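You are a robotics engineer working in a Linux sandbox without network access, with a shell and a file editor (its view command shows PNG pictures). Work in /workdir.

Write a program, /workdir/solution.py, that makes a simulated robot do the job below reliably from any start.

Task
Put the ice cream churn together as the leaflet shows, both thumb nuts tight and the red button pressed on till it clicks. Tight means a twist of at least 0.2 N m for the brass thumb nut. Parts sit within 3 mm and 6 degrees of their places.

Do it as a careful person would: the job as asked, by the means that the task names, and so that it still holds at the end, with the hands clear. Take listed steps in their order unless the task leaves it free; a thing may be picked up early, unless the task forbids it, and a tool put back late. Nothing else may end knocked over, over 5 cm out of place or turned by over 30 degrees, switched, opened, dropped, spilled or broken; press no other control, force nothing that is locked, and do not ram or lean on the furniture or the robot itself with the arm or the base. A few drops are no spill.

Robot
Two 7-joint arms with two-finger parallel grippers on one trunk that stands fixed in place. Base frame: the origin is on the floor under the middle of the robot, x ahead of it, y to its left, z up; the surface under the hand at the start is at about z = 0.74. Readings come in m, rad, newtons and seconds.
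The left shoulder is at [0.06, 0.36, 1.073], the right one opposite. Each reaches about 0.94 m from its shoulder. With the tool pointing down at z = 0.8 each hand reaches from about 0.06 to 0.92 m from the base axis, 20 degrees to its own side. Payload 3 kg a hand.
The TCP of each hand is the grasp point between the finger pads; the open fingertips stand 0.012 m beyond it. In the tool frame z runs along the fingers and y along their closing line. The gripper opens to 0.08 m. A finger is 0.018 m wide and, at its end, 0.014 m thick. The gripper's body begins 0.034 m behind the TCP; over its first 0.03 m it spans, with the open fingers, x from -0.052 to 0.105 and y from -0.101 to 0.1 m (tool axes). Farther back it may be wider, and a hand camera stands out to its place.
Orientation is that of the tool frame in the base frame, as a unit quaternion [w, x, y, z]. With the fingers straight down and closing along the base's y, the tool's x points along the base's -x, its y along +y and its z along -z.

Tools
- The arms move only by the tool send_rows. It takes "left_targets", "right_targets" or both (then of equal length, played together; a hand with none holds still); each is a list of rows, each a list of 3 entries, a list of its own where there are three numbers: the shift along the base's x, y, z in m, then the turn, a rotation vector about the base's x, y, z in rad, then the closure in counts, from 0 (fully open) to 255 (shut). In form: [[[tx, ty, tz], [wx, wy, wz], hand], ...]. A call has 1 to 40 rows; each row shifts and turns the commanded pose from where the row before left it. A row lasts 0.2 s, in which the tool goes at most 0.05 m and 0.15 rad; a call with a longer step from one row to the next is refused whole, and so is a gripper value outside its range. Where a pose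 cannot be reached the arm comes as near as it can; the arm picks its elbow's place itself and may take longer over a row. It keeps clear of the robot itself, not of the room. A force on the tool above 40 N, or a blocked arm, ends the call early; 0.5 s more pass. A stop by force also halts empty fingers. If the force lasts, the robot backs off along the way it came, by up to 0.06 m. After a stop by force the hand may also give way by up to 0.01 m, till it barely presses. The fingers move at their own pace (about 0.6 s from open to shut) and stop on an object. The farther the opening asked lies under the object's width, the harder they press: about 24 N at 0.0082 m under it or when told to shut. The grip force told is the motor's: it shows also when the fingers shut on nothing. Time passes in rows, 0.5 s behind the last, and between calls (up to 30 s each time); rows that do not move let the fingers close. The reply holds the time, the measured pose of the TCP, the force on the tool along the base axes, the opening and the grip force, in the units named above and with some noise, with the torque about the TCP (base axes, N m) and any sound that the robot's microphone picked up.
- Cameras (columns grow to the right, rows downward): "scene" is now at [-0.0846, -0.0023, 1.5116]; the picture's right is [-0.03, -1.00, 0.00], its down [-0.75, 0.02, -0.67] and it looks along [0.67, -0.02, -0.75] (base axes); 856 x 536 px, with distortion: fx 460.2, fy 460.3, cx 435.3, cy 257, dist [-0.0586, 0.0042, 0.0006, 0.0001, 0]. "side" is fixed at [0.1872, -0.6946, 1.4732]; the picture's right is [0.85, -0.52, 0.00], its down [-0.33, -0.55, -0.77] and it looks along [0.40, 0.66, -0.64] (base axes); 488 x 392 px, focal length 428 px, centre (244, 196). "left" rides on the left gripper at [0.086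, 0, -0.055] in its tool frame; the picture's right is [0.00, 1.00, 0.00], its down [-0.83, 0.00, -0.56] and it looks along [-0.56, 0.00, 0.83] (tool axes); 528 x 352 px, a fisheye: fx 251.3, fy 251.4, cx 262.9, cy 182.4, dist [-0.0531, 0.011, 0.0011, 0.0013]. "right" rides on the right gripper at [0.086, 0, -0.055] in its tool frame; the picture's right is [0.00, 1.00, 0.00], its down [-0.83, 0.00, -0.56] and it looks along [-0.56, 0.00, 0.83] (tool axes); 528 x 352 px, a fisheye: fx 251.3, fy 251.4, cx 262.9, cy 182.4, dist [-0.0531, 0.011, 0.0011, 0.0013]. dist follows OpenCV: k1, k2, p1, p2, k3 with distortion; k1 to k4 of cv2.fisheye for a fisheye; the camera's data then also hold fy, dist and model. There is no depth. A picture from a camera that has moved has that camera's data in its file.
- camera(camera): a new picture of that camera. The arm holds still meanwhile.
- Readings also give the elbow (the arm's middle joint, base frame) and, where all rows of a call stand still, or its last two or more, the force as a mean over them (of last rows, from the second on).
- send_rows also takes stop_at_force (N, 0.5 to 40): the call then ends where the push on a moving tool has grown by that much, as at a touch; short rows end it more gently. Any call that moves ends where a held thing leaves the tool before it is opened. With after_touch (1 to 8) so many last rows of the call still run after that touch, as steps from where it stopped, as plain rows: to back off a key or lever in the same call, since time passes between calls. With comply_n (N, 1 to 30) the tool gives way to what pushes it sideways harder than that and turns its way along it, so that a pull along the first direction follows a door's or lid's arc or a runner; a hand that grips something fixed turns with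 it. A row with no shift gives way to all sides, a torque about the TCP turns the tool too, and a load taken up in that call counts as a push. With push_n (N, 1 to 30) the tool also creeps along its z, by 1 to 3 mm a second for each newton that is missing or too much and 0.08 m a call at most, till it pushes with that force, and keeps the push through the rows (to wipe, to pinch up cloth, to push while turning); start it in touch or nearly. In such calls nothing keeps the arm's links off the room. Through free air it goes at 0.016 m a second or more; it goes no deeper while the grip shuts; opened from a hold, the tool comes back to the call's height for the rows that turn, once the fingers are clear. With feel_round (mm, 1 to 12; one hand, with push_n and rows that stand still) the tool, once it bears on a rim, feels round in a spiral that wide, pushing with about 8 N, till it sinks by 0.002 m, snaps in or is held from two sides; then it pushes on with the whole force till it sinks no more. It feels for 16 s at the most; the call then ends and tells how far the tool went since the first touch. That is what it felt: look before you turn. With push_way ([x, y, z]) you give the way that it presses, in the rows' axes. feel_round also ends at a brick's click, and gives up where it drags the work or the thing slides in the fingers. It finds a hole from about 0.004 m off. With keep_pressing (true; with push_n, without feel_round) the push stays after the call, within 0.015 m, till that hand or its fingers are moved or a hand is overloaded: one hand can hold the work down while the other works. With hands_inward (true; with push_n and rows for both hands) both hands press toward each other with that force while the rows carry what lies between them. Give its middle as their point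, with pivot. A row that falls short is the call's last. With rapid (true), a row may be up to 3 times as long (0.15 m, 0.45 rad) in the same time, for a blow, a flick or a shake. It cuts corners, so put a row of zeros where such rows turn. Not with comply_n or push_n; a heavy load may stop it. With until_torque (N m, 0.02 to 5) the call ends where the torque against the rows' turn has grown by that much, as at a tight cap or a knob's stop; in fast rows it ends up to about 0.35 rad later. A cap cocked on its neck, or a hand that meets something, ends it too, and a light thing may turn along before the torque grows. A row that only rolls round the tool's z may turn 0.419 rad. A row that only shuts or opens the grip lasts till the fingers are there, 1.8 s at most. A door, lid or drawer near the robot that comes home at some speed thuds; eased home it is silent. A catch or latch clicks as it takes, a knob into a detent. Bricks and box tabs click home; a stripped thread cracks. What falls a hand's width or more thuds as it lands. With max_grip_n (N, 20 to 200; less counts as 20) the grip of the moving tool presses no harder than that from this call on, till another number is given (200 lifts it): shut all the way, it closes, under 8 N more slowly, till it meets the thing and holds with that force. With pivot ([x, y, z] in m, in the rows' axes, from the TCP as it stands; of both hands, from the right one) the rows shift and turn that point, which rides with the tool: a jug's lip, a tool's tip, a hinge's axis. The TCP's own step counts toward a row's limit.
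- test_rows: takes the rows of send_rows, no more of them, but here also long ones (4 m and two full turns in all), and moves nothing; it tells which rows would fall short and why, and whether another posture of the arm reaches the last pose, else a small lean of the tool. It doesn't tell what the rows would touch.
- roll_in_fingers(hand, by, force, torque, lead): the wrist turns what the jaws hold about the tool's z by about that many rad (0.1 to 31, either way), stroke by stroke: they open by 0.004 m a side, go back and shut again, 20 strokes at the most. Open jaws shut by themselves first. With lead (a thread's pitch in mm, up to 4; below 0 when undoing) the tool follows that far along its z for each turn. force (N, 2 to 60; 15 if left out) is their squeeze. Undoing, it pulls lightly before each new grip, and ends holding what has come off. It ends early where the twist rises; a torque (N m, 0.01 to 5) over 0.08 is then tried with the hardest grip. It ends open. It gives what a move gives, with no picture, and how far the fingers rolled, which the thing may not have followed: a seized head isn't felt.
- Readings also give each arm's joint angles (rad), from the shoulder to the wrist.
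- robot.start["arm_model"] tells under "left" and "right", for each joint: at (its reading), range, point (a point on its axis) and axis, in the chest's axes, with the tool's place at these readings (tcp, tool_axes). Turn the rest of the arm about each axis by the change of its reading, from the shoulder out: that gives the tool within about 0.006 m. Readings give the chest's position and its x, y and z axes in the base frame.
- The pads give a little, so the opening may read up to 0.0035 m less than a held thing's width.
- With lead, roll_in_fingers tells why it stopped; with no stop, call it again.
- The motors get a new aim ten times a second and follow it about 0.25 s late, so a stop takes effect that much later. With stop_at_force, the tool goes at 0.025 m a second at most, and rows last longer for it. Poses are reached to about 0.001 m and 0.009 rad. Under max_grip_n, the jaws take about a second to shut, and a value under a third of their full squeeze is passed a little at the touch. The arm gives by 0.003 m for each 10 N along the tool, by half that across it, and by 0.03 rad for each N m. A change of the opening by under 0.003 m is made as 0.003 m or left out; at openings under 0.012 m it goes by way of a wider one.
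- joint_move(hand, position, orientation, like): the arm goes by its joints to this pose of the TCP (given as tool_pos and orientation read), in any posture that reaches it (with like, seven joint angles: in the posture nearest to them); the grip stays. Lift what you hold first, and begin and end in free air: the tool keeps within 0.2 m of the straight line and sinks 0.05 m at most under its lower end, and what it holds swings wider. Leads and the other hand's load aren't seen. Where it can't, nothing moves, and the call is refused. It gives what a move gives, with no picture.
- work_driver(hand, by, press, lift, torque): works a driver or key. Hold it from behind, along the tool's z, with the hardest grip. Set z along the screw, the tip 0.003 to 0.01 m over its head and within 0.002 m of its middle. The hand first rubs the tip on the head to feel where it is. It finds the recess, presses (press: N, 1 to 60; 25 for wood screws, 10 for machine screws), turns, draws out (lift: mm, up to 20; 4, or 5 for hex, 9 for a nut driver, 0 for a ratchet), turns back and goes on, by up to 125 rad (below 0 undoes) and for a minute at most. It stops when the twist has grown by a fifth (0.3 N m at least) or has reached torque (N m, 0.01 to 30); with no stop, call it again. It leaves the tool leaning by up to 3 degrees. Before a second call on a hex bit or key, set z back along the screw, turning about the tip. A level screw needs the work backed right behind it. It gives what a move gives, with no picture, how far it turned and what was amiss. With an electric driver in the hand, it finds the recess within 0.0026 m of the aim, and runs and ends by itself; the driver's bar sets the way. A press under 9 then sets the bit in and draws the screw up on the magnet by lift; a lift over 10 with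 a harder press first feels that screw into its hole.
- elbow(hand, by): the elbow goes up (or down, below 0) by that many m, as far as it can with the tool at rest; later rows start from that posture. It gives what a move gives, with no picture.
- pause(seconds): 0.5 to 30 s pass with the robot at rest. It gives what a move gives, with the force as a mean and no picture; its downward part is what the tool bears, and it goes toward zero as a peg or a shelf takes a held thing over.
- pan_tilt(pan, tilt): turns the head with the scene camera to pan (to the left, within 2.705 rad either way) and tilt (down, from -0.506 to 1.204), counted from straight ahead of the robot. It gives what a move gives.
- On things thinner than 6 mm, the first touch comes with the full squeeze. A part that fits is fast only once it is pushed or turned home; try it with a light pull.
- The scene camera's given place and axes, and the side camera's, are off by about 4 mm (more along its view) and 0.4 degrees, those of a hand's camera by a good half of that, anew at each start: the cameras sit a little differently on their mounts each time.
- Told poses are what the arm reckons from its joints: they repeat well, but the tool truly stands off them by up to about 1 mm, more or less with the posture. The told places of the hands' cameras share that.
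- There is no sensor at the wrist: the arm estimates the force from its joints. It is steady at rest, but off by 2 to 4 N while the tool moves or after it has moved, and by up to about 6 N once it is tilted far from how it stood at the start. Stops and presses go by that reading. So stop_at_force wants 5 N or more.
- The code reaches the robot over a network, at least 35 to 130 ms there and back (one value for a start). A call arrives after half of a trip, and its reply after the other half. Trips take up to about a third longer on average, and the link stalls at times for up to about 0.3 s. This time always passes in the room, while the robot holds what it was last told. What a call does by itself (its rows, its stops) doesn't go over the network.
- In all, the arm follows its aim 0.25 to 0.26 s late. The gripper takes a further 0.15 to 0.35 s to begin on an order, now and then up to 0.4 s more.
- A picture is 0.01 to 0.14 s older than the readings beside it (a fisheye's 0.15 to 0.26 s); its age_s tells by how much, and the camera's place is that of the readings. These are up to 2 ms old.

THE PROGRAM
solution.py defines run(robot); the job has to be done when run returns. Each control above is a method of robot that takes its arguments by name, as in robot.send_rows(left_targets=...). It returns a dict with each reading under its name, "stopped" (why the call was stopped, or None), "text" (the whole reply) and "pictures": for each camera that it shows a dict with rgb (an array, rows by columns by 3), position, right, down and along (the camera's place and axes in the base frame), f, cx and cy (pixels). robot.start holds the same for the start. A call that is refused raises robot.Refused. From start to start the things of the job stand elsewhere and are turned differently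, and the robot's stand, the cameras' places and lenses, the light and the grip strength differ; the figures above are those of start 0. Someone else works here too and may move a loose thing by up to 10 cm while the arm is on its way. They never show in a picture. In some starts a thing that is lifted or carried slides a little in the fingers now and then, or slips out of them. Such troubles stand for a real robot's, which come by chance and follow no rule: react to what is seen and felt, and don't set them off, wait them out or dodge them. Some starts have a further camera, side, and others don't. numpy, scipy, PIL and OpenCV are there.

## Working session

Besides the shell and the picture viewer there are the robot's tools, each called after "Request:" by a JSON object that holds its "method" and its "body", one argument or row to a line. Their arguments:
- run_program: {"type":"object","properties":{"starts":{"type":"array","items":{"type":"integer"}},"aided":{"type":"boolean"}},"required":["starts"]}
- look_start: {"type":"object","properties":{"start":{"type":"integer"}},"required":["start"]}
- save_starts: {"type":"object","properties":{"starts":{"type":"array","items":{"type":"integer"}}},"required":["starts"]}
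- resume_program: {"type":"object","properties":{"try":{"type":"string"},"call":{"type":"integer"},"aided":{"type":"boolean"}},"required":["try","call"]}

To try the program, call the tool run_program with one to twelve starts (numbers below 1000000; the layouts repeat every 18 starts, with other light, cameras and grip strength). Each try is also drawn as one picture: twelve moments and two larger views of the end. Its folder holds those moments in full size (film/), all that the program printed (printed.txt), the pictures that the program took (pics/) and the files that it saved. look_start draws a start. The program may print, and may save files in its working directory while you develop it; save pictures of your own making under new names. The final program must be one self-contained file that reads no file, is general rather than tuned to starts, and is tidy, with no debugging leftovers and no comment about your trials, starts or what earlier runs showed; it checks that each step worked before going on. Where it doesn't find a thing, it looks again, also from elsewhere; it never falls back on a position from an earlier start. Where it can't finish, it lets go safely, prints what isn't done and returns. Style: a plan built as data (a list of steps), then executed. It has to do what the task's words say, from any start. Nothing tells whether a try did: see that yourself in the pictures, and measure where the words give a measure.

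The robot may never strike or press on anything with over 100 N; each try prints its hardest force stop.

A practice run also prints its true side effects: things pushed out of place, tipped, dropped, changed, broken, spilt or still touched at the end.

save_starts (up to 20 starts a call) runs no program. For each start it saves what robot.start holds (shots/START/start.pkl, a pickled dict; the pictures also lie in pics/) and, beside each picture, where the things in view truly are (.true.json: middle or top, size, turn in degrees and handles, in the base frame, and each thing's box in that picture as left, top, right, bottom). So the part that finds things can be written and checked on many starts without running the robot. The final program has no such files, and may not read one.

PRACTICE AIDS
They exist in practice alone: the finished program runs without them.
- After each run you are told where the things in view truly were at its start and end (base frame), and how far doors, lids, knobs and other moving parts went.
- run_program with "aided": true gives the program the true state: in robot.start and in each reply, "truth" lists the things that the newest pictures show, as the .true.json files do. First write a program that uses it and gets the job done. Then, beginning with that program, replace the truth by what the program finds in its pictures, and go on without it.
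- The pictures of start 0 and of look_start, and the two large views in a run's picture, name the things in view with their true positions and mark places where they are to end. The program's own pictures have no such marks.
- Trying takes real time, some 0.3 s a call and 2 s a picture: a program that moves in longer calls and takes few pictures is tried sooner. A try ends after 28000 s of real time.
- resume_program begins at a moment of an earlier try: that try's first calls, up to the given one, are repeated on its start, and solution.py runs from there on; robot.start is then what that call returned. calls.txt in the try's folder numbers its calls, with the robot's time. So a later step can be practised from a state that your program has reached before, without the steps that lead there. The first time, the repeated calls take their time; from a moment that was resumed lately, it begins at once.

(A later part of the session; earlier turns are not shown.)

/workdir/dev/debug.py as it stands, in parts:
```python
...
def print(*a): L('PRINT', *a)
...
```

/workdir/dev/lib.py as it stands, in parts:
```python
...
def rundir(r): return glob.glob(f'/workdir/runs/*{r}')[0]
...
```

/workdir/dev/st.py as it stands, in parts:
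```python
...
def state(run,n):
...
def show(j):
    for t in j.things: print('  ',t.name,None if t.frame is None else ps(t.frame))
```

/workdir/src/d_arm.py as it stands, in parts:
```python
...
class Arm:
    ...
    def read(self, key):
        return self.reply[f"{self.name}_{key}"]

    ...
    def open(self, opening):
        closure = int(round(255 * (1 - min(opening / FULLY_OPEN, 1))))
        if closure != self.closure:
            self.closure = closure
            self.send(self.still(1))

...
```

```bash
cd /workdir && cat src/e_bench.py
```

```text
# ---------------------------------------------------------------- the workbench: finding, taking and carrying things

CRUISE_Z = TABLE_Z + 0.21  # empty hands cross the table no lower than this
SLIDE = 0.01               # allowance for a load that slides down in the fingers
LEANS = (0, -15, 15, -30, 30, -45, 45)


@dataclass(eq=False)
class Thing:
    name: str
    kind: Kind
    frame: np.ndarray = None  # where it was last seen; None if that is unknown
    seat: np.ndarray = None   # its pose in the pail's frame, once it is put in
    fallen: bool = False      # whether it may lie otherwise than upright
    missed: list = field(default_factory=list)  # where a hand has looked for it in vain

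    @property
    def middle(self):
        return apply(self.frame, self.kind.shape.centre)


@dataclass
class Transfer:
    cost: float
    arm: Arm
    grasp: Grasp
    goal: np.ndarray  # the thing in the base frame


class Bench:
    def __init__(self, robot):
        self.robot = robot
        self.arms = [Arm(robot, "left"), Arm(robot, "right")]
        names = ("pail", "leaflet", "carton", "lid", "bridge", "can", "paddle", "crank", "nut", "nut", "button")
        self.things = [Thing(name, KINDS[name]) for name in names]
        self.pail, self.parts = self.things[0], self.things[3:]
        self.table = []  # points at which things were seen to stand

    def named(self, name):
        return [thing for thing in self.things if thing.name == name]

    def loose(self):
        """The parts that lie about in known places."""
        held = [arm.thing for arm in self.arms]
        return [part for part in self.parts if part.seat is None and part.frame is not None and part not in held]

    def riders(self, thing):
        """The parts that move with a thing."""
        return [part for part in self.parts if thing is self.pail and part.seat is not None]

    def place(self, thing, frame):
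        thing.frame = frame
        for rider in self.riders(thing):
            rider.frame = None if frame is None else frame @ rider.seat
        if thing.seat is not None:
            thing.seat = inv(self.pail.frame) @ frame

    def bodies(self, *but):
        return [(t.kind.shape, t.frame) for t in self.things if t.frame is not None and t not in but]

    def surroundings(self, thing):
        """The bodies that stay where they are when a thing moves, and those that go with it."""
        riders = self.riders(thing)
        return self.bodies(thing, *riders), [(rider.kind.shape, rider.seat) for rider in riders]

    def cloud(self, thing):
        """Points on everything that does not move with this thing."""
        clouds = [apply(frame, shape.cloud) for shape, frame in self.surroundings(thing)[0]]
        return np.vstack([np.zeros((1, 3)), *clouds])

    def on_table(self, points):
        return Delaunay(self.table, qhull_options="QJ").find_simplex(points) >= 0

    # -- finding

    def spot(self, view, thing, near=None, within=0.0, to_beat=0.0, rests=None):
        """Searches one picture for a thing, all over the table or near a point."""
        def allowed(point, margin):
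            if near is not None:
                return apart(point, near) < within + margin
            if not kind.grips:
                return 0.8 - margin < point[0] < 1.3 + margin and abs(point[1]) < 0.7 + margin
            return 0.25 - margin < point[0] < 1.03 + margin and abs(point[1]) < 0.68 + margin and \
                all(apart(point, place) > 0.02 - margin for place in thing.missed)

        kind, obstacles = thing.kind, cKDTree(self.cloud(thing))
        distance = 1.35 * (view.eye[2] - TABLE_Z) if near is None else np.linalg.norm(view.eye - near)
        for frame, quality in detect(view, kind, rests or kind.rests(thing.fallen), *self.surroundings(thing),
                                     allowed, distance):
            crowded = np.mean(obstacles.query(apply(frame, kind.shape.cloud))[0] < 5 * MM) > 0.15
            if quality > kind.sure and likelihood(frame, quality) > to_beat and (rests or not crowded):
                stands = thing.frame is not None and tilt_of(frame) + tilt_of(thing.frame) < 0.5
                self.place(thing, untwisted(frame, thing.frame, kind.period) if stands and kind.grips else frame)
                self.table += [frame[:2, 3]] if kind.grips and not thing.fallen else []
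                return True
        return False

    def survey(self):
        """Looks over the whole table from the head, with the arms out of the way."""
        for arm in self.arms:
            self.park(arm)
        self.robot.pan_tilt(pan=0.05, tilt=0.8)
        view = View(self.robot.camera(camera="scene")["pictures"]["scene"])
        for thing in self.things:
            if thing.frame is None and thing.seat is None:
                self.spot(view, thing, to_beat=thing.kind.sure + 0.1 * (thing in self.parts))

    def lookouts(self):
        """Poses from which a hand's camera sees the table from other sides."""
        middle = self.pail.frame[:3, 3] if self.pail.frame is not None else np.array([0.62, 0, 0])
        for ahead, aside, yaw in ((0.05, 0.17, 1.3), (0.0, 0.36, 0.6), (-0.2, 0.1, 0.0), (-0.2, 0.45, 0.0),
                                  (0.1, 0.3, 2.6)):
            for arm in self.arms:
                tool = pose((middle[0] + ahead, middle[1] + aside * arm.side, 1.05), rot(z=-yaw * arm.side) @ DOWN)
                yield arm, arm.drawn_in(tool, 0.04)

    def find(self, things):
        """Makes sure that the places of these things are known."""
        def missing():
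            return [thing for thing in things if thing.frame is None]

        if missing():
            self.survey()
        for arm, tool in self.lookouts():
            if missing():
                self.travel(arm, tool)
                view = arm.look()
                for thing in missing():
                    if thing.seat is None:
                        self.spot(view, thing)
        for thing in missing():
            thing.missed.clear()
            thing.fallen = True
            raise Mishap(f"the {thing.name} is nowhere to be seen")

    def refine(self, view, thing):
        """Measures a thing in a close picture, and searches around if it isn't where it was. Gives how far it is."""
        kind, before, near = thing.kind, thing.frame, thing.middle
        frame, quality = fit_resting(view, kind.shape, before, *self.surroundings(thing))
        self.place(thing, untwisted(frame, before, kind.period))
        doubt = thing.fallen or quality < kind.sure + 0.15
        if doubt and not self.spot(view, thing, near, 0.04, likelihood(frame, quality) + 0.02) and quality < kind.sure:
            if not self.spot(view, thing, near, 0.14):
                self.place(thing, None)
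                thing.missed.append(before[:3, 3])
                raise Mishap(f"the {thing.name} is not where it was")
        return apart(thing.frame, before)

    def glance_around(self, view, thing):
        """Brings the places of a thing's neighbours up to date, as far as the picture shows them."""
        for part in self.loose():
            if part is not thing and apart(part.middle, thing.middle) < 0.25:
                if outline(view, part.kind.shape, part.frame, self.bodies(part), 100).seen > 0.7:
                    any(self.spot(view, part, part.middle, within, part.kind.sure + 0.1) for within in (0.03, 0.12))

    def look_at(self, point, height=0.25, turn=0.0):
        """Takes a picture from the handiest hand, held over a point and turned by about so much. Gives both."""
        def effort(choice):
            arm, tool = choice
            turned = abs(arm.lean_and_yaw(tool)[1] - arm.lean_and_yaw(arm.aim)[1])
            return arm.strain(tool) + 30 * apart(tool, point) + apart(tool, arm.aim) + 0.3 * abs(turned - turn)

        choices = [(arm, arm.drawn_in(pose((*point[:2], TABLE_Z + height), rot(z=yaw) @ DOWN), 0.012))
                   for arm in self.arms for yaw in arm.lean_and_yaw(arm.aim)[1] + np.radians(ANY_TURN)]
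        arm, tool = min(choices, key=effort)
        self.travel(arm, at_height(tool, self.headroom(arm, [tool], 0.02)[0]))
        return arm, arm.look()

    def inspect(self, thing):
        _, view = self.look_at(thing.middle)
        self.refine(view, thing)
        self.glance_around(view, thing)

    # -- moving among the things

    def park(self, arm):
        if np.linalg.norm((arm.tool - arm.home)[:3, 3]) > 0.02:
            arm.follow(self.route(arm, arm.home), 0.048)
        if arm.swivel > 0.6:
            arm.raise_elbow()

    def make_way_for(self, arm):
        self.park(self.arms[arm is self.arms[0]])
        if arm.swivel > 1.4 and not arm.thing:
            self.park(arm)

    def travel(self, arm, goal):
        self.make_way_for(arm)
        arm.follow(self.route(arm, goal), 0.025 if arm.thing else 0.048)
        if not arm.thing:
            arm.open(FULLY_OPEN)

    def headroom(self, arm, path, margin):
        """For each pose, the least height from which the hand and its load are clear of everything."""
        points = self.cloud(arm.thing)
        obstacles, opening = cKDTree(points), arm.width if arm.thing else FULLY_OPEN
        load = np.zeros((1, 3))
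        if arm.thing:
            load = apply(arm.hold, arm.thing.kind.shape.cloud[::2])
            load = np.vstack([load, load + SLIDE * UP])

        def clear(tool):
            carried = apply(tool, load)
            return min(hand_over_table(tool, opening), carried[:, 2].min() - TABLE_Z) >= margin and \
                obstacles.query(carried, distance_upper_bound=margin)[0].min() >= margin and \
                arm.clearance(tool, opening, points) >= margin

        lifts = np.arange(0, 0.4, 0.008)
        return np.array([tool[2, 3] + next((lift for lift in lifts if clear(shifted(tool, lift * UP))), lifts[-1])
                         for tool in path])

    def route(self, arm, goal):
        """Straight up, across and down. A load goes no higher than it has to."""
        path = [arm.aim, *arm.between(arm.aim, goal, 0.015 if arm.thing else 0.04, 0.13)]
        if arm.thing:
            path = [at_height(tool, min(arm.aim[2, 3], goal[2, 3])) for tool in path]
        elif apart(arm.aim, goal) > 0.05:
            path = [at_height(tool, max(tool[2, 3], CRUISE_Z)) for tool in path]
        heights = np.pad(self.headroom(arm, path, 0.012 if arm.thing else 0.02), 1, "edge")
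        heights = np.max([heights[:-2], heights[1:-1], heights[2:]], axis=0)
        heights = np.minimum(np.maximum.accumulate(heights), np.maximum.accumulate(heights[::-1])[::-1])
        return [*map(at_height, path, heights), goal]

    # -- choosing a grasp

    @staticmethod
    def awkwardness(arm, tool, opening, points, margin=5 * MM):
        """The cost of bringing the hand down to a pose; infinite if it would touch something."""
        over = backed_off(tool)
        cost = max(arm.strain(tool), arm.strain(at_height(over, max(tool[2, 3] + 0.1, CRUISE_Z))))
        if cost == np.inf or hand_over_table(tool, opening) < MM:
            return np.inf
        room = FAR
        for frame in (tool, over, shifted(over, 0.03 * UP), shifted(over, 0.06 * UP)):
            room = min(room, arm.clearance(frame, opening, points))
            if room < margin:
                return np.inf
        return cost + 2 * (1 - room / FAR) ** 2

    def takings(self, thing, grasps, margin=5 * MM):
        """The (arm, grasp) pairs by which a thing can be taken where it lies."""
        points = self.cloud(thing)
        return ((arm, grasp) for grasp in grasps for arm in self.arms
                if self.awkwardness(arm, thing.frame @ grasp.frame, grasp.gape, points, margin) < np.inf)

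    def transfers(self, thing, start, goals, takings, gap=24 * MM, margin=8 * MM):
        """All ways for one hand to bring a thing from start to one of the goals, the easiest first."""
        points, costs, found = self.cloud(thing), {}, []
        for arm, grasp in takings:
            taking = self.awkwardness(arm, start @ grasp.frame, grasp.gape, points)
            for goal in goals if taking < np.inf else ():
                tool = goal @ grasp.frame
                key = arm, *np.round(tool, 3).ravel()
                if key not in costs:
                    costs[key] = self.awkwardness(arm, tool, grasp.width + gap, points, margin)
                if costs[key] < np.inf:
                    turn = arm.lean_and_yaw(tool)[1] - arm.lean_and_yaw(start @ grasp.frame)[1]
                    found.append(Transfer(taking + costs[key] + 0.1 * abs(turn), arm, grasp, goal))
        return sorted(found, key=lambda transfer: transfer.cost)

    def first_reachable(self, thing, transfers):
        for transfer in transfers[:3] + transfers[3::len(transfers) // 8 + 1]:
            self.make_way_for(transfer.arm)
            ends = [frame @ transfer.grasp.frame for frame in (thing.frame, transfer.goal)]
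            over = [shifted(tool, 0.1 * UP) for tool in ends]
            if transfer.arm.can_follow([over[0], ends[0], *over, ends[1]]):
                return transfer
        return None

    def in_reach(self, frame, spare):
        return {arm for arm in self.arms if arm.forearm(pose((*frame[:2, 3], CRUISE_Z + 0.05), DOWN))[1] > spare}

    # -- taking and letting go

    def take(self, thing, arm, grasp):
        hover = shifted(backed_off(thing.frame @ grasp.frame), 0.015 * UP)
        hover = at_height(hover, self.headroom(arm, [hover], 0.02)[0])
        self.travel(arm, hover)
        view = arm.look()
        moved = self.refine(view, thing)
        self.glance_around(view, thing)
        tool = thing.frame @ grasp.frame
        if moved > 0.03 or np.linalg.norm(rotvec(inv(tool) @ hover)) > 0.6 or \
                self.awkwardness(arm, tool, grasp.gape, self.cloud(thing), 2 * MM) == np.inf:
            raise Mishap(f"the {thing.name} does not lie as it did")
        arm.open(grasp.gape)
        arm.follow([at_height(backed_off(tool), hover[2, 3]), backed_off(tool)], 0.02)
        if self.refine(arm.look(), thing) > 5 * MM:
            raise Mishap(f"the {thing.name} has moved")
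        arm.settle(thing.frame @ grasp.frame, 0.8 * MM)
        arm.shut()
        off_centre = (inv(arm.tool) @ thing.frame @ grasp.frame)[1, 3]
        self.place(thing, shifted(thing.frame, -off_centre * arm.tool[:3, 1]))
        arm.thing, arm.hold, arm.width = thing, inv(arm.tool) @ thing.frame, grasp.width
        arm.send(arm.still(1))
        frame, quality = self.measure(arm.look(), thing, slack_of((3, 3, 0.1), (0.1, 0.1, 5)))
        arm.hold, arm.width = inv(arm.tool) @ (frame if quality > 0.55 else thing.frame), arm.read("opening")

    def measure(self, view, thing, slack, axes=None, reaches=(6, 4, 2.5, 1.5)):
        frame, quality = fit(view, thing.kind.shape, thing.frame, self.bodies(thing), slack, axes, reaches)
        return untwisted(frame, thing.frame, thing.kind.period), quality

    def check_hold(self, arm, view):
        """Measures how the thing sits in the fingers; that it has slid is believed only where it clearly shows.

        Tells whether the result can be trusted: the pads sink in farther when a thing hangs at their edge."""
        thing, tool = arm.thing, arm.tool
        shape, held = thing.kind.shape, tool @ arm.hold
        thing.frame, swing = held, np.array([3, 8]) * (shape.radius > 0.025)
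        fits = [(held, 0.55), self.measure(view, thing, slack_of((1, 0.3, 0.1), (0.2, 0.2, 2)), tool)]
        for drop in (3 * MM, 14 * MM):
            thing.frame = shifted(held, drop * tool[:3, 2])
            frame, quality = self.measure(view, thing, slack_of((3, 0.5, 3), (*swing, 5)), tool, (16, 9, 5, 2.5, 1.5))
            rise = max((apply(frame, shape.centre) - apply(held, shape.centre))[2], 0)
            fits.append((frame, quality - 0.05 - 0.1 * rise / MM))
        thing.frame, quality = max(fits, key=lambda result: result[1])
        arm.hold = inv(tool) @ thing.frame
        return quality > 0.7 or arm.read("opening") > arm.width - 0.45 * MM

    def let_go(self, arm, gap=24 * MM):
        thing, arm.thing = arm.thing, None
        self.place(thing, arm.tool @ arm.hold)
        arm.open(arm.width + gap)

    def free_places(self, thing, towards):
        """For each spot of the table with room for a thing, its upright poses there; the handiest spot first."""
        grid = np.mgrid[0.3:0.85:0.025, -0.5:0.55:0.025].reshape(2, -1).T
        grid = grid[self.on_table(grid)]
        points = self.cloud(thing)
        footprints = cKDTree(points[:, :2])
        room = footprints.query(grid)[0]
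        elbow_room = cKDTree(points[points[:, 2] > TABLE_Z + 0.04, :2]).query(grid)[0]
        way = np.linalg.norm(grid - thing.frame[:2, 3], axis=1) + np.linalg.norm(grid - towards[:2], axis=1)
        order = np.argsort(way + 4 * np.maximum(0.08 - room, 0) + 3 * np.maximum(0.14 - elbow_room, 0))
        for spot in grid[order][room[order] > 0.05]:
            places = [pose((*spot, TABLE_Z), rot(z=yaw_of(thing.frame) + k * np.pi / 4)) for k in range(8)]
            places = [p for p in places if footprints.query(apply(p, thing.kind.shape.cloud)[:, :2])[0].min() > 0.025]
            if places:
                yield places

    def set_down(self, arm, goal):
        """Stands the thing in the fingers on the table."""
        thing = arm.thing
        self.travel(arm, shifted(goal, (0.012 + SLIDE) * UP) @ inv(arm.hold))
        self.check_hold(arm, arm.look())
        tool = goal @ inv(arm.hold)
        tool = shifted(tool, max(2 * MM - hand_over_table(tool, FULLY_OPEN), 0) * UP)
        arm.follow([shifted(tool, 5 * MM * UP)], 0.01)
        arm.lower(tool[2, 3] - MM)
        self.let_go(arm)
        self.place(thing, goal)
        arm.follow([backed_off(arm.aim)], 0.015)

    def move(self, thing, transfers):
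        """Takes a thing to another place on the table by one of these ways. Tells whether any was in reach."""
        transfer = self.first_reachable(thing, transfers)
        if transfer:
            self.take(thing, transfer.arm, transfer.grasp)
            self.set_down(transfer.arm, transfer.goal)
        return bool(transfer)

    def put_back(self, arm):
        """Stands what the fingers hold on a free place of the table."""
        thing, points = arm.thing, self.cloud(arm.thing)
        thing.frame = arm.tool @ arm.hold
        for place in itertools.chain.from_iterable(self.free_places(thing, arm.shoulder)):
            if self.awkwardness(arm, shifted(place, 0.01 * UP) @ inv(arm.hold), FULLY_OPEN, points) < np.inf:
                return self.set_down(arm, place)
        raise Mishap(f"there is no room to put the {thing.name} down")

    def upend(self, thing):
        """Tips a fallen part by about a quarter turn towards upright. Tells whether there was a way."""
        wanted = 0 if tilt_of(thing.frame) < 2 else np.pi / 2
        tips = [(arm, grasp, rot(*angle * (thing.frame @ grasp.frame)[:3, 1]) @ thing.frame[:3, :3])
                for arm, grasp in self.takings(thing, thing.kind.grasps(range(-165, 181, 15)))
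                for angle in np.radians((-90, -75, 75, 90)) if abs((thing.frame @ grasp.frame)[2, 1]) < 0.15]
        for places in itertools.islice(self.free_places(thing, thing.middle), 0, 30, 5):
            transfers = []
            for arm, grasp, turn in tips:
                if abs(tilt_of(turn) - wanted) < 0.29:
                    goals = [thing.kind.shape.grounded(place @ pose(rotation=turn)) for place in places]
                    transfers += self.transfers(thing, thing.frame, goals, [(arm, grasp)])
            if self.move(thing, sorted(transfers, key=lambda transfer: transfer.cost)):
                self.inspect(thing)
                return True
        return False
```

```bash
cd /workdir && cat src/f_job.py; cat dev/build.sh dev/debug.py dev/x_elbow.py dev/st.py; cat /tmp/t.py
```

```text
# ---------------------------------------------------------------- the job

THREAD_LEAD = 1.0 * MM / (2 * np.pi)  # per radian
TIGHT = 0.2         # N m
NUT_SQUEEZE = 28.0  # N; with it the fingers slip on a tight nut before the whole pail turns along
PRESS = 28.0        # N
STROKE = 2.2        # how far the wrist is wound to either side (rad)
SEARCH = sorted(itertools.product(0.85 * np.arange(-4, 5), repeat=2),  # mm in the tool's axes; the camera
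                key=lambda spot: np.hypot(spot[0], 2.2 * spot[1]))     # tells y far better than x


@dataclass
class Step:
    part: str
    onto: str            # the part that guides it
    seat: tuple          # where it ends, in the pail's frame (mm)
    entry: float         # the height at which it begins to engage (mm)
    rest: float          # the height down to which the fingers bring it (mm)
    turns: tuple = ANY_TURN  # its possible turns in the pail's frame (degrees)
    spins: tuple = None  # the grasps that suit, if not all
    gap: float = 12      # by how much the fingers open to let it go (mm)
    wiggle: float = 0    # the turn to try where it does not go on at once (degrees)
    tries: int = 24      # how often it is offered before it is taken anew
    sag: float = 0       # how far it tips under its own weight once it is on (degrees)
    fasten: object = None
    thing: Thing = None  # the part that this step has put on
    turned: float = 0    # how far that has been screwed down (rad)

    def seats(self, pail):
        return [pail @ pose(np.r_[self.seat[:2], self.rest] * MM, rot(z=np.radians(turn))) for turn in self.turns]

    def holds(self, seat):
        """Whether a part at this pose in the pail's frame sits in its place, fastened or not."""
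        highest = self.rest if self.fasten else self.seat[2]
        return apart(seat, np.array(self.seat) * MM) < 4.5 * MM and tilt_of(seat) < np.radians(4 + self.sag) and \
            self.seat[2] - 4 < seat[2, 3] / MM < highest + 4


class Job(Bench):
    # -- getting a part into a hand that reaches its seat

    def get_ready(self):
        """Finds everything, and measures the pail from near by."""
        self.find([self.pail, *self.parts])
        self.inspect(self.pail)
        self.make_room()

    def openings(self):
        """For each loose part near the pail, the ways to take it if the pail were not there."""
        frame = self.pail.frame
        self.place(self.pail, None)
        ways = {part: list(self.takings(part, part.kind.grasps(LEANS), 8 * MM)) for part in self.loose()
                if apart(part.middle, frame) < 0.4 and tilt_of(part.frame) < 0.1 and part.frame[2, 3] < TABLE_Z + 0.01}
        self.place(self.pail, frame)
        return {part: takings for part, takings in ways.items() if takings}

    def workable(self, frame, openings, spare):
        """Whether, with the pail at this pose, the hands would reach all of it and the parts around it."""
        if not all(self.in_reach(frame @ pose((x * MM, 0, 0)), spare) for x in (STUD_X, -STUD_X, 0)):
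            return False
        points = apply(frame, CHURN)
        return all(any(self.awkwardness(arm, part.frame @ grasp.frame, grasp.gape, points, spare / 2) < np.inf
                       for arm, grasp in takings) for part, takings in openings.items())

    def make_room(self):
        """Slides the pail by an ear, but only where that is needed and helps, and no farther than it takes."""
        pail, start, openings = self.pail, self.pail.frame, self.openings()
        if self.workable(start, openings, 0.012):
            return
        obstacles = cKDTree(self.cloud(pail))
        moves = np.mgrid[-0.12:0.031:0.015, -0.09:0.091:0.015, -0.9:0.91:0.45].reshape(3, -1).T
        for move in sorted(moves, key=lambda m: np.linalg.norm(m * (1, 1, 0.1))):
            path = [pose(start[:3, 3] + (x, y, 0), rot(z=turn) @ start[:3, :3])
                    for x, y, turn in np.linspace(move / 12, move, 12)]
            if not self.on_table(path[-1][:2, 3]) or not self.workable(path[-1], openings, 0.024) or \
                    any(obstacles.query(apply(frame, PAIL.cloud[::5]))[0].min() < 0.012 for frame in path[::-3]):
                continue
            transfer = self.first_reachable(
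                pail, self.transfers(pail, start, path[-1:], self.takings(pail, pail.kind.grasps()), margin=5 * MM))
            if transfer:
                arm = transfer.arm
                self.take(pail, arm, transfer.grasp)
                try:
                    arm.follow([at_height(frame @ transfer.grasp.frame, arm.aim[2, 3]) for frame in path], 0.01)
                finally:
                    if arm.thing:
                        self.let_go(arm)
                return self.inspect(pail)

    def direct(self, step, thing, start):
        takings = itertools.product(self.arms, thing.kind.grasps(spins=step.spins, grips=1))
        return self.transfers(thing, start, step.seats(self.pail.frame), takings, step.gap * MM, 0.3 * MM)

    def relay(self, step, thing):
        """Sets a part down where a hand that reaches its seat can take it. Tells whether there was a way."""
        takings, seat = list(self.takings(thing, thing.kind.grasps(LEANS))), step.seats(self.pail.frame)[0]
        hands = {arm for arm, _ in takings}, self.in_reach(seat, 0.008)
        spots = (places for places in self.free_places(thing, seat[:3, 3])
                 if all(arms & self.in_reach(places[0], 0.03) for arms in hands))
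        for places in itertools.islice(spots, 0, 24, 3):
            transfers = self.transfers(thing, thing.frame, places, takings)
            best = {id(transfer.goal): transfer for transfer in reversed(transfers)}.values()
            onward = [(t, self.direct(step, thing, t.goal)) for t in (best if thing.kind.period > 1 else transfers[:1])]
            ranked = sorted(((t.cost + then[0].cost, t) for t, then in onward if then), key=lambda pair: pair[0])
            if self.move(thing, [transfer for _, transfer in ranked]):
                return True
        return False

    def fetch(self, step):
        """Takes the step's part; gives the arm and the part's goal in the pail's frame."""
        loose = [thing for thing in self.named(step.part) if thing.seat is None]
        self.find([self.pail, *loose])
        seat = step.seats(self.pail.frame)[0][:3, 3]
        opposite = 2 * self.pail.frame[:3, 3] - seat
        thing = min(loose, key=lambda t: apart(t.frame, seat) - apart(t.frame, opposite))
        for _ in range(4):
            transfer = self.first_reachable(thing, self.direct(step, thing, thing.frame))
            if transfer:
                self.take(thing, transfer.arm, transfer.grasp)
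                return transfer.arm, inv(self.pail.frame) @ transfer.goal
            if not (self.upend(thing) if tilt_of(thing.frame) > 1 else self.relay(step, thing)):
                break
        self.inspect(thing)
        self.make_room()
        raise Mishap(f"no hand can bring the {thing.name} to the pail")

    # -- putting it on

    def check_churn(self, view, guide):
        """Measures the pail and the part on it that guides the next one; gives by how much the pail has moved."""
        moved = self.refine(view, self.pail)
        self.place(self.pail, PAIL.grounded(self.measure(view, self.pail, slack_of((2, 2, 0.3), (0, 0, 2)))[0]))
        if guide is not self.pail:
            frame, quality = self.measure(view, guide, slack_of((1.5, 1.5, 0.1), (0, 0, 3)))
            if quality > 0.45:
                self.place(guide, frame)
        return moved

    def tool_for(self, step, arm, goal, height):
        """The pose of the tool that holds the part upright at a height (mm), in line with its guide."""
        guide = self.named(step.onto)[0]
        if guide is not self.pail:
            keyed = wrap(yaw_of(guide.seat), guide.kind.period) if step.wiggle else 0
            goal = pose(guide.seat[:3, 3], rot(z=keyed)) @ goal
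        return self.pail.frame @ at_height(goal, height * MM) @ inv(arm.hold)

    def sight(self, arm, guide):
        """Measures the part in the fingers and the churn in one picture; tells whether the pail is where it was."""
        view = arm.look()
        if not self.check_hold(arm, view):
            raise Mishap(f"the {arm.thing.name} hangs loosely in the fingers")
        return self.check_churn(view, guide) < 4 * MM

    def insert(self, step, arm, goal):
        """Lowers the part to its place. Where it bears too soon, it is lifted a little and offered a bit aside."""
        offers = [pose((x * MM, y * MM, 0)) for x, y in SEARCH]
        for k, turn in enumerate((1, -1, 2, -2, 4, -4) if step.wiggle else ()):
            offers.insert(5 + 3 * k, pose(rotation=rot(z=np.radians(turn * step.wiggle))))
        level, queue, found = step.entry, offers[:step.tries], np.eye(4)
        while queue:
            offer = found @ queue.pop(0)
            home, over = (self.tool_for(step, arm, goal, height) @ offer for height in (step.rest, level + 2.5))
            if arm.clearance(home, arm.width, self.cloud(arm.thing)) <= 0:
                raise Mishap(f"the {step.part} has slid too far in the fingers")
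            arm.settle(over, lever=arm.thing.kind.shape.radius * bool(step.wiggle))
            lands = step.rest == step.seat[2] or step.fasten
            left = (arm.lower(home[2, 3] - 2 * MM * bool(lands)) - home[2, 3]) / MM
            if left < 2.5:
                return
            if step.rest + left < level - 3:
                level, queue, found = step.rest + left, offers[:step.tries], offer
            arm.follow([shifted(arm.aim, 4 * MM * UP)])
            if not self.sight(arm, self.pail):
                raise Mishap("the pail has moved")
        raise Mishap(f"the {step.part} does not go on")

    def put_on(self, step):
        arm, goal = self.fetch(step)
        thing, guide, high = arm.thing, self.named(step.onto)[0], max(step.entry + 16, 160)
        for _ in range(3):
            self.travel(arm, self.tool_for(step, arm, goal, high))
            if self.sight(arm, guide):
                break
        arm.follow([self.tool_for(step, arm, goal, height) for height in (high, step.entry + 10)], 0.015)
        self.sight(arm, guide)
        self.insert(step, arm, goal)
        self.let_go(arm, step.gap * MM)
        seat = at_height(upright(inv(self.pail.frame) @ thing.frame), (step.rest if step.fasten else step.seat[2]) * MM)
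        step.thing, thing.seat = thing, seat @ pose(rotation=rot(y=np.radians(step.sag)))
        self.place(thing, self.pail.frame @ thing.seat)
        arm.follow([backed_off(arm.aim)], 0.015)

    def confirm(self, step):
        """Checks that the step's part sits in its place, if need be from another side. Gives the arm over it."""
        thing = step.thing
        for turn in (0, 1.6):
            arm, view = self.look_at(thing.frame[:3, 3], max(step.entry, 150) * MM + 0.035, turn)
            self.check_churn(view, self.pail)
            frame, quality = self.measure(view, thing, slack_of((1.5, 1.5, 1.5), (0.5, 0.5, 10)))
            if quality > 0.5 and step.holds(inv(self.pail.frame) @ frame):
                self.place(thing, self.measure(view, thing, slack_of((1.5, 1.5, 0), (0, 0, 10)))[0])
                return arm
        raise Astray(thing, "does not sit in its place")

    # -- fastening

    def screw_down(self, step, arm):
        """Runs a nut down its stud in long strokes, then nudges it on till the wrist has felt it tight many times."""
        nut, grasp = step.thing, step.thing.kind.grasps()[0]
        thread, felt = (step.rest - step.seat[2]) * MM / THREAD_LEAD, 0
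        arm.width = grasp.width
        arm.open(arm.width + step.gap * MM)
        while felt < 6:
            left = thread - step.turned
            if left < -10:
                step.turned = thread
                raise Mishap("the nut does not get tight")
            self.place(nut, at_height(nut.frame, TABLE_Z + step.seat[2] * MM + max(left, 0) * THREAD_LEAD))
            stroke = np.clip(left - 0.6, 0.15 if felt else 0.2, 2 * STROKE)
            place = apply(nut.frame, grasp.frame[:3, 3])
            if arm.wound - stroke < -STROKE - 0.1 or arm.tool[2, 3] > place[2] + 0.01:
                arm.roll(STROKE - arm.wound, 0.4)
                arm.settle(pose(place, arm.aim[:3, :3]), 0.7 * MM, 0)
            arm.shut(NUT_SQUEEZE)
            if not arm.grips():
                arm.open(arm.width + step.gap * MM)
                raise Astray(nut, "is not on its stud")
            turn, stopped = arm.roll(-stroke, np.clip(stroke / 5, 0.04, 0.28), THREAD_LEAD * (left > 0),
                                     until_torque=1.5 * TIGHT)
            step.turned -= turn
            self.place(nut, nut.frame @ pose(rotation=rot(z=turn)))
            loaded = arm.read("torque")[2]
            arm.open(arm.width + step.gap * MM)
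            felt = felt + bool(stopped or loaded - arm.read("torque")[2] >= TIGHT) if -turn < 0.3 else 0
        arm.follow([backed_off(arm.aim)], 0.015)

    def click_on(self, step, arm):
        """Presses the button home with the shut fingertips."""
        top = apply(step.thing.frame, (0, 0, BUTTON.corners[:, 2].max() + FINGERTIP))
        arm.shut()
        arm.settle(pose(top + 5 * MM * UP, arm.aim[:3, :3]), lever=0)
        arm.lower(top[2] - 0.018, PRESS, MM)
        arm.follow([backed_off(arm.aim)], 0.015)
        if not any(sound in each.sounds for sound in ("click", "snap") for each in self.arms):
            raise Mishap("the button has not clicked")

    # -- one step of the plan

    def do(self, step):
        if step.thing is None:
            self.put_on(step)
        self.find([self.pail])
        arm = self.confirm(step)
        if step.fasten:
            step.fasten(self, step, arm)
            self.confirm(step)

    def trace(self, step, thing):
        """Finds out where a part has got to: into its place after all, onto the table or onto the churn."""
        near = np.append(thing.middle[:2], TABLE_Z)
        step.thing = thing.frame = thing.seat = None
        thing.fallen = True
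        _, view = self.look_at(near, 0.28)
        if apart(near, self.pail.frame) < 0.15:
            self.refine(view, self.pail)
            for height in (step.seat[2], step.rest, step.entry):
                seat = at_height(step.seats(self.pail.frame)[0], TABLE_Z + height * MM)
                if self.spot(view, thing, seat[:3, 3], 0.04, rests=[(seat, thing.kind.period)]):
                    if step.holds(inv(self.pail.frame) @ thing.frame):
                        step.thing, thing.seat = thing, inv(self.pail.frame) @ thing.frame
                    return
        step.turned = 0
        self.spot(view, thing, near, 0.25)

    def recover(self, step, mishap):
        for arm in self.arms:
            if arm.thing:
                self.put_back(arm)
        if isinstance(mishap, Astray) and mishap.thing is not self.pail:
            self.trace(step, mishap.thing)

    def attempt(self, step, tries=12):
        """Does a step, recovering from what goes wrong on the way. Tells whether it is done."""
        last = None
        for _ in range(tries):
            try:
                self.recover(step, last)
                if not self.riders(self.pail):
                    self.get_ready()
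                self.do(step)
                return True
            except (Mishap, self.robot.Refused) as mishap:
                print(f"{step.part}: {mishap}")
                last = mishap
        return False

    def withdraw(self):
        """Puts down what is still held and takes the hands clear."""
        for arm in sorted(self.arms, key=lambda arm: arm.thing is None):
            try:
                if arm.thing:
                    self.put_back(arm)
                self.park(arm)
            except (Mishap, self.robot.Refused) as mishap:
                print(mishap)


def make_plan():
    nut = dict(part="nut", onto="pail", entry=150, rest=140, gap=10, fasten=Job.screw_down)
    return [
        Step("can", "pail", (0, 0, 12), entry=24, rest=12, gap=6, tries=3),
        Step("paddle", "can", (0, 0, 16), entry=100, rest=16, turns=(0, 90, 180, 270), gap=20, tries=5),
        Step("lid", "paddle", (0, 0, 93.5), entry=179, rest=124),
        Step("bridge", "pail", (0, 0, 126), entry=179, rest=126, turns=(0, 180), spins=(90, 270), wiggle=0.6),
        Step(seat=(STUD_X, 0, 134), **nut),
        Step(seat=(-STUD_X, 0, 134), **nut),
        Step("crank", "paddle", (0, 0, 152), entry=179, rest=152, turns=(90, 270), spins=(0,), wiggle=5, sag=4.5),
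        Step("button", "paddle", (0, 0, 171), entry=179, rest=172, fasten=Job.click_on),
    ]


def run(robot):
    job, plan = Job(robot), make_plan()
    undone = list(itertools.dropwhile(job.attempt, plan))
    job.withdraw()
    print("Not done: " + ", ".join(step.part for step in undone) if undone else "The churn is put together.")
#!/bin/bash
# build.sh [debug [extra.py]]
cd /workdir; cat src/*.py > solution.py
[ -n "$1" ] && cat $2 dev/debug.py >> solution.py
python3 -c "import ast;ast.parse(open('/workdir/solution.py').read())"; wc -l solution.py

# ======== development logging
import time as _time, traceback as _tb, pickle as _pk, re as _re, sys as _sys
np.set_printoptions(precision=2, suppress=True, linewidth=200)
cv2.setNumThreads(1)
_log = open('log.txt', 'w'); _print = print
def L(*a): _print(*a, file=_log, flush=True)
def print(*a): L('PRINT', *a)
_SN = {id(k.shape): n for n, k in KINDS.items()}
_TN = {'wooden churn pail':'pail','churn can':'can','churn paddle':'paddle','blue can lid':'lid','red churn bridge':'bridge','churn crank':'crank','brass thumb nut':'nut','red crank button':'button'}
def _ps(T): return f"({T[0,3]*1e3:.1f},{T[1,3]*1e3:.1f},{T[2,3]*1e3-740:.1f}) yaw {np.degrees(yaw_of(T)):.1f} tilt {np.degrees(tilt_of(T)):.1f}"
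class _Robot:
    def __init__(s, r): s.r = r; s.start = r.start; s.Refused = r.Refused; s.n = 0; s.seen = set(); s.job = None
    def __getattr__(s, name):
        def call(**k):
            _dump(s)
            r = getattr(s.r, name)(**k); s.n += 1
            h = k.get('hand') or ('left' if 'left_targets' in k else 'right' if 'right_targets' in k else None)
            o = {a: (len(b) if 'targets' in a else b) for a, b in k.items()}
            who = [f.name for f in _tb.extract_stack()[:-1] if f.filename.endswith('solution.py') and f.name not in ('run','send','follow','call','w','<lambda>','<genexpr>','do','attempt')][-3:]
            t = f"#{s.n} {name.replace('send_rows','')} {'>'.join(who)} {str(o).replace('_targets','').replace(chr(39),'')}"
            if h and h + '_tool_pos' in r:
                p = np.array(r[h + '_tool_pos']) * 1e3
                t += f" t={r['clock']} ({p[0]:.1f},{p[1]:.1f},{p[2]-740:.1f}) F{r[h+'_force']} Tz{r[h+'_torque'][2]} o={r[h+'_opening']*1e3:.1f} g={r[h+'_grip_force']} q7={','.join('%.1f'%a for a in r[h+'_joint angles'])}"
            ex = [l for l in r['text'].split('\n') if not _re.match(r'(left|right)(_| joints)|chest|head|clock|taken|stops so far', l)]
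            L(t.replace(', ', ','), ' | '.join(ex).replace("the force on the tool changed by as much as was asked; the commanded pose now lies on the row's line, as far along as the tool got", 'touch'))
            if name == 'camera':
                _pk.dump(r['pictures'][k['camera']], open(f'v{s.n:03d}.pk', 'wb'))
            for x in r.get('truth', []):
                key = (x['name'], *x['centre'], x['yaw'], x['tilt'])
                if x['name'] in _TN and key not in s.seen:
                    s.seen.add(key); L(f"      TRUE {_TN[x['name']]} ({x['centre'][0]*1e3:.0f},{x['centre'][1]*1e3:.0f}) z {x['foot_top_z'][0]*1e3-740:.0f}..{x['foot_top_z'][1]*1e3-740:.0f} yaw {x['yaw']} tilt {x['tilt']}")
            return r
        return call
_states = open('states.pk', 'wb')
def _dump(s):
    j = s.job
    if j is None: return
    plain = lambda o: {k: v for k, v in vars(o).items() if k not in ('robot', 'reply', 'kind', 'thing', 'arms', 'things', 'pail', 'parts')}
    _pk.dump((s.n, plain(j), [plain(t) for t in j.things], [(plain(a), j.things.index(a.thing) if a.thing else None) for a in j.arms]), _states); _states.flush()
def restore(robot, run, n):
    import glob
    f = open(glob.glob(f'/workdir/runs/*{run}')[0] + '/states.pk', 'rb')
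    while True:
        x = _pk.load(f)
        if x[0] == n: break
    robot.n = n
    if 'left_tool_pos' not in robot.start: robot.start = robot.pause(seconds=.5)
    robot.start = dict(robot.start, arm_model=_pk.load(open('/workdir/shots/0/start.pkl', 'rb'))['arm_model'])
    j = Job(robot); vars(j).update(x[1])
    for t, d in zip(j.things, x[2]): vars(t).update(d)
    for a, (d, k) in zip(j.arms, x[3]): vars(a).update(d); a.thing = None if k is None else j.things[k]
    return j
_init = Job.__init__
def _i(s, robot): _init(s, robot); robot.job = s
Job.__init__ = _i
_fit = fit
def fit(view, shape, frame, others, slack, axes=None, reaches=(6, 4, 2.5, 1.5), riders=()):
    F, q = _fit(view, shape, frame, others, slack, axes, reaches, riders)
    who = _sys._getframe(2).f_code.co_name
    if who not in ('detect', '<listcomp>'):
        A = np.eye(3) if axes is None else axes[:3, :3].T; piv = frame[:3, 3] if axes is None else axes[:3, 3]
        L(f"    fit {who} {_SN.get(id(shape))} q={q:.2f} {_ps(F)} d={(A@(apply(F@inv(frame),piv)-piv)*1e3).round(1)} r={(A@np.degrees(rotvec(F@inv(frame)))).round(1)}")
        if who == 'confirm' and slack[2]: L('PRINT SEATED', _SN.get(id(shape)), (inv(_R.job.pail.frame) @ F)[:3, 3] * 1000, round(q, 2))
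        v = view; _pk.dump((_R.n, who, _SN.get(id(shape)), frame, F, q, v.frame, [(_SN.get(id(a)), b) for a, b in [*others, *((s, F @ T) for s, T in riders)]], [b for a, b in v.screens], slack, axes), _fits); _fits.flush()
    return F, q
_open = Arm.open
def _o(s, opening):
    before, shut = s.read('torque')[2], s.closure == 255
    _open(s, opening)
    f = _sys._getframe(1)
    if shut and opening and f.f_code.co_name == 'screw_down': L('PRINT TWIST', round(f.f_locals['thread'] - f.f_locals['step'].turned, 1), round(before - s.read('torque')[2], 2))
Arm.open = _o
_fits = open('fits.pk', 'wb')
_detect = detect
def detect(view, kind, *a):
    t = _time.process_time(); r = _detect(view, kind, *a)
    L(f"    detect {_SN.get(id(kind.shape))} {_time.process_time()-t:.1f}s", '; '.join(f'{q:.2f} {_ps(F)}' for F, q in r[:2])); return r
_cal = Arm.calibrate
def _c(view, fingers):
    C = _cal(view, fingers); L('    calib', C[:3, 3] * 1e3, np.degrees(rotvec(C))); return C
Arm.calibrate = staticmethod(_c)
_run = run
def run(robot):
    global _R
    _R = _Robot(robot)
    try: _run(_R)
    except BaseException: L(_tb.format_exc())
    _dump(_R); L('END cpu', _time.process_time())

def run(robot):
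    j = restore(robot, '018_start2', 375)
    plan = make_plan()
    j.attempt(plan[6], 2)
exec(open('/workdir/dev/lib.py').read())
class FR:
    class Refused(Exception): pass
    def __init__(s): s.start=pickle.load(open('/workdir/shots/0/start.pkl','rb'))
def state(run,n):
    f=open(rundir(run)+'/states.pk','rb')
    while True:
        x=pickle.load(f)
        if x[0]>=n: break
    j=Job(FR()); vars(j).update(x[1])
    for t,d in zip(j.things,x[2]): vars(t).update(d)
    for a,(d,k) in zip(j.arms,x[3]): vars(a).update(d); a.thing=None if k is None else j.things[k]
    return j
def show(j):
    for t in j.things: print('  ',t.name,None if t.frame is None else ps(t.frame))
exec(open('/workdir/dev/st.py').read())
import time
for s in (0,1,2,3,4,5,7,12,13,14,16,17):
    n=int([l for l in open(rundir(f'018_start{s}')+'/log.txt') if 'test_rows' in l][0].split()[0][1:])
    j=state(f'018_start{s}',n-1); t=time.process_time(); o=j.openings(); t1=time.process_time()-t
    j.first_reachable=lambda th,tr:tr[0] if tr else None
    class Done(Exception): pass
    def fr(th,tr):
        if tr: raise Done(ps(j.pail.frame)+' -> '+ps(tr[0].goal))
    j.first_reachable=fr
    try: j.make_room(); r=j.workable(j.pail.frame,o,.012)
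    except Done as e: r=e
    print(s,r,'%.1f %.1f'%(t1,time.process_time()-t))
```

```bash
cd /workdir && ls runs | tail -15; cat dev/lib.py; ls shots/16/pics; cat > /tmp/t.py <<'E'
exec(open('/workdir/dev/st.py').read())
s=16
n=int([l for l in open(rundir(f'018_start{s}')+'/log.txt') if 'test_rows' in l][0].split()[0][1:])
print(n)
j=state(f'018_start{s}',n-1); show(j)
E
python3 /tmp/t.py; grep -E "PRINT" runs/*018_start16/log.txt | grep -v TWIST | head -30
```

```text
016_start0
016_start17
016_start2
018_start0
018_start1
018_start12
018_start13
018_start14
018_start16
018_start17
018_start2
018_start3
018_start4
018_start5
018_start7
import sys,glob,pickle,os
for f in sorted(glob.glob('/workdir/src/*.py')): exec(open(f).read())
np.set_printoptions(precision=2, suppress=True, linewidth=200)
def ps(T): return f"({T[0,3]*1e3:.1f},{T[1,3]*1e3:.1f},{T[2,3]*1e3-740:.1f}) yaw {np.degrees(yaw_of(T)):.1f} tilt {np.degrees(tilt_of(T)):.1f}"
def rundir(r): return glob.glob(f'/workdir/runs/*{r}')[0]
def shape_named(n): return KINDS[n].shape if n in KINDS else globals().get(n or '')
def fits_of(r):
    f=open(rundir(r)+'/fits.pk','rb'); out=[]
    while True:
        try: x=pickle.load(f)
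        except EOFError: return out
        out.append(dict(zip('n who name before after q cam others screens slack axes'.split(),x),run=r))
def view_of(f):
    v=View(pickle.load(open(f"{rundir(f['run'])}/v{f['n']:03d}.pk",'rb'))); v.frame=f['cam']
    v.screens=list(zip([*FINGERS.values(),PALM],f['screens'])); return v
def others_of(f): return [(shape_named(n),T) for n,T in f['others'] if n]
def draw(v,bodies,box=None,sc=2,fingers=True,gam=.75):
    x0,y0,x1,y1=box or (0,0,*v.size)
    im=cv2.resize(np.pad(v.rgb,((200,200),(200,200),(0,0)))[y0+200:y1+200,x0+200:x1+200],None,fx=sc,fy=sc,interpolation=cv2.INTER_CUBIC).clip(0,255)
    im=(255*(im/255)**gam).astype(np.uint8)[...,::-1].copy()
    cols=[(0,255,0),(0,255,255),(255,255,0),(255,0,255),(0,128,255),(255,255,255)]
    scr=v.screens
    for k,(s,T) in enumerate(bodies+(scr[:2] if fingers else [])):
        v.screens=[b for b in scr if b[1] is not T]
        e=outline(v,s,T,[b for b in bodies if b[1] is not T])
        for p in e.pixels: cv2.circle(im,tuple(np.rint(((p-(x0,y0)+.5)*sc-.5)*16).astype(int).tolist()),int(8+2*sc),cols[k%6],-1,cv2.LINE_AA,4)
    v.screens=scr
    return im
def tile(ims,cols,out='/workdir/view/a.png'):
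    H=max(i.shape[0] for i in ims);W=max(i.shape[1] for i in ims)
    ims=[np.pad(i,((0,H-i.shape[0]),(0,W-i.shape[1]),(0,0))) for i in ims]
    while len(ims)%cols: ims.append(ims[0]*0)
    cv2.imwrite(out,np.vstack([np.hstack(ims[i:i+cols]) for i in range(0,len(ims),cols)]))
000_left.json
000_left.png
000_left.true.json
000_right.json
000_right.png
000_right.true.json
000_scene.json
000_scene.png
000_scene.true.json
000_side.json
000_side.png
000_side.true.json
9
   pail (738.1,152.3,0.0) yaw 90.0 tilt 0.0
   leaflet (1099.5,114.5,0.0) yaw 3.1 tilt 0.0
   carton (1140.8,617.8,0.0) yaw -15.5 tilt 0.0
   lid (845.2,505.3,0.0) yaw -2.0 tilt 0.0
   bridge (564.7,-136.6,0.0) yaw 88.3 tilt 0.0
   can (652.1,396.1,0.0) yaw -2.9 tilt 0.0
   paddle (833.6,360.5,0.0) yaw 47.8 tilt 0.0
   crank (555.1,116.2,0.0) yaw -34.0 tilt 0.0
   nut (587.8,180.5,0.0) yaw 23.7 tilt 0.0
   nut (874.2,95.0,0.0) yaw -5.0 tilt 0.0
   button (639.5,-182.1,0.0) yaw -0.2 tilt 0.0
PRINT SEATED can [ 1.91  0.68 12.29] 0.81
PRINT SEATED paddle [ 0.04 -0.05 16.57] 0.82
PRINT SEATED lid [-0.36 -0.72 92.52] 0.94
PRINT SEATED bridge [ -0.02  -0.02 126.54] 0.86
PRINT SEATED nut [ 95.06  -0.47 141.15] 0.85
PRINT SEATED nut [ 94.21   0.51 133.99] 0.83
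PRINT nut: no hand can bring the nut to the pail
PRINT nut: no hand can bring the nut to the pail
PRINT nut: no hand can bring the nut to the pail
PRINT nut: no hand can bring the nut to the pail
PRINT nut: no hand can bring the nut to the pail
PRINT nut: no hand can bring the nut to the pail
PRINT nut: no hand can bring the nut to the pail
PRINT nut: no hand can bring the nut to the pail
PRINT nut: no hand can bring the nut to the pail
PRINT nut: no hand can bring the nut to the pail
PRINT Not done: nut, crank, button
```

View /workdir/shots/16/pics/000_scene.png

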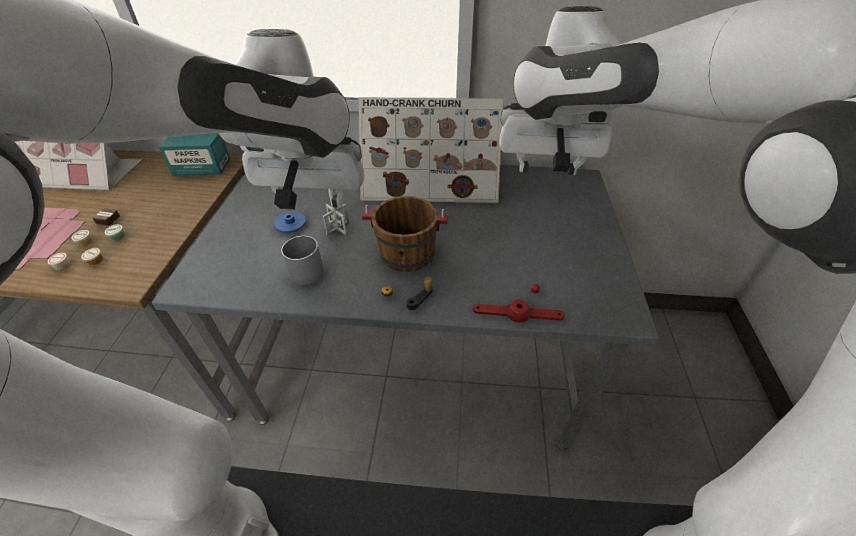

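Request:
{"method": "resume_program", "body": {
  "try": "018_start2",
  "call": 375,
  "aided": true
}}

```text
start 2: the program ran to its end; ended at 709 s after 26 calls; force stops 0; side effects: none; picture: runs/019_start2/film.png
truly, at the start (base frame, m): wooden churn pail middle [0.566, 0.086, 0.815], turned -94.0 degrees; churn can middle [0.464, 0.297, 0.784], turned -48.0 degrees; churn paddle middle [0.667, 0.284, 0.821], turned -123.0 degrees; blue can lid middle [0.497, 0.525, 0.754], turned -145.0 degrees; red churn bridge middle [0.653, -0.288, 0.753], turned -18.0 degrees; churn crank middle [0.466, -0.355, 0.762], turned 54.0 degrees; brass thumb nut middle [0.674, -0.132, 0.748], turned -59.0 degrees; brass thumb nut middle [0.39, 0.148, 0.748], turned -142.0 degrees; red crank button middle [0.458, -0.126, 0.748], turned 89.0 degrees; churn leaflet middle [0.854, 0.147, 0.873], turned -93.0 degrees
truly, at the end (base frame, m): wooden churn pail middle [0.549, 0.088, 0.815], turned -113.0 degrees; churn can middle [0.549, 0.088, 0.796], turned -61.0 degrees; churn paddle middle [0.549, 0.088, 0.837], turned -112.0 degrees; blue can lid middle [0.549, 0.088, 0.847], turned -169.0 degrees; red churn bridge middle [0.549, 0.089, 0.879], turned -114.0 degrees; churn crank middle [0.521, 0.099, 0.913], turned 158.0 degrees; brass thumb nut middle [0.512, 0.002, 0.882], turned -98.0 degrees; brass thumb nut middle [0.586, 0.175, 0.882], turned 128.0 degrees; red crank button middle [0.458, -0.126, 0.748], turned 89.0 degrees; churn leaflet middle [0.854, 0.147, 0.873], turned -93.0 degrees
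```

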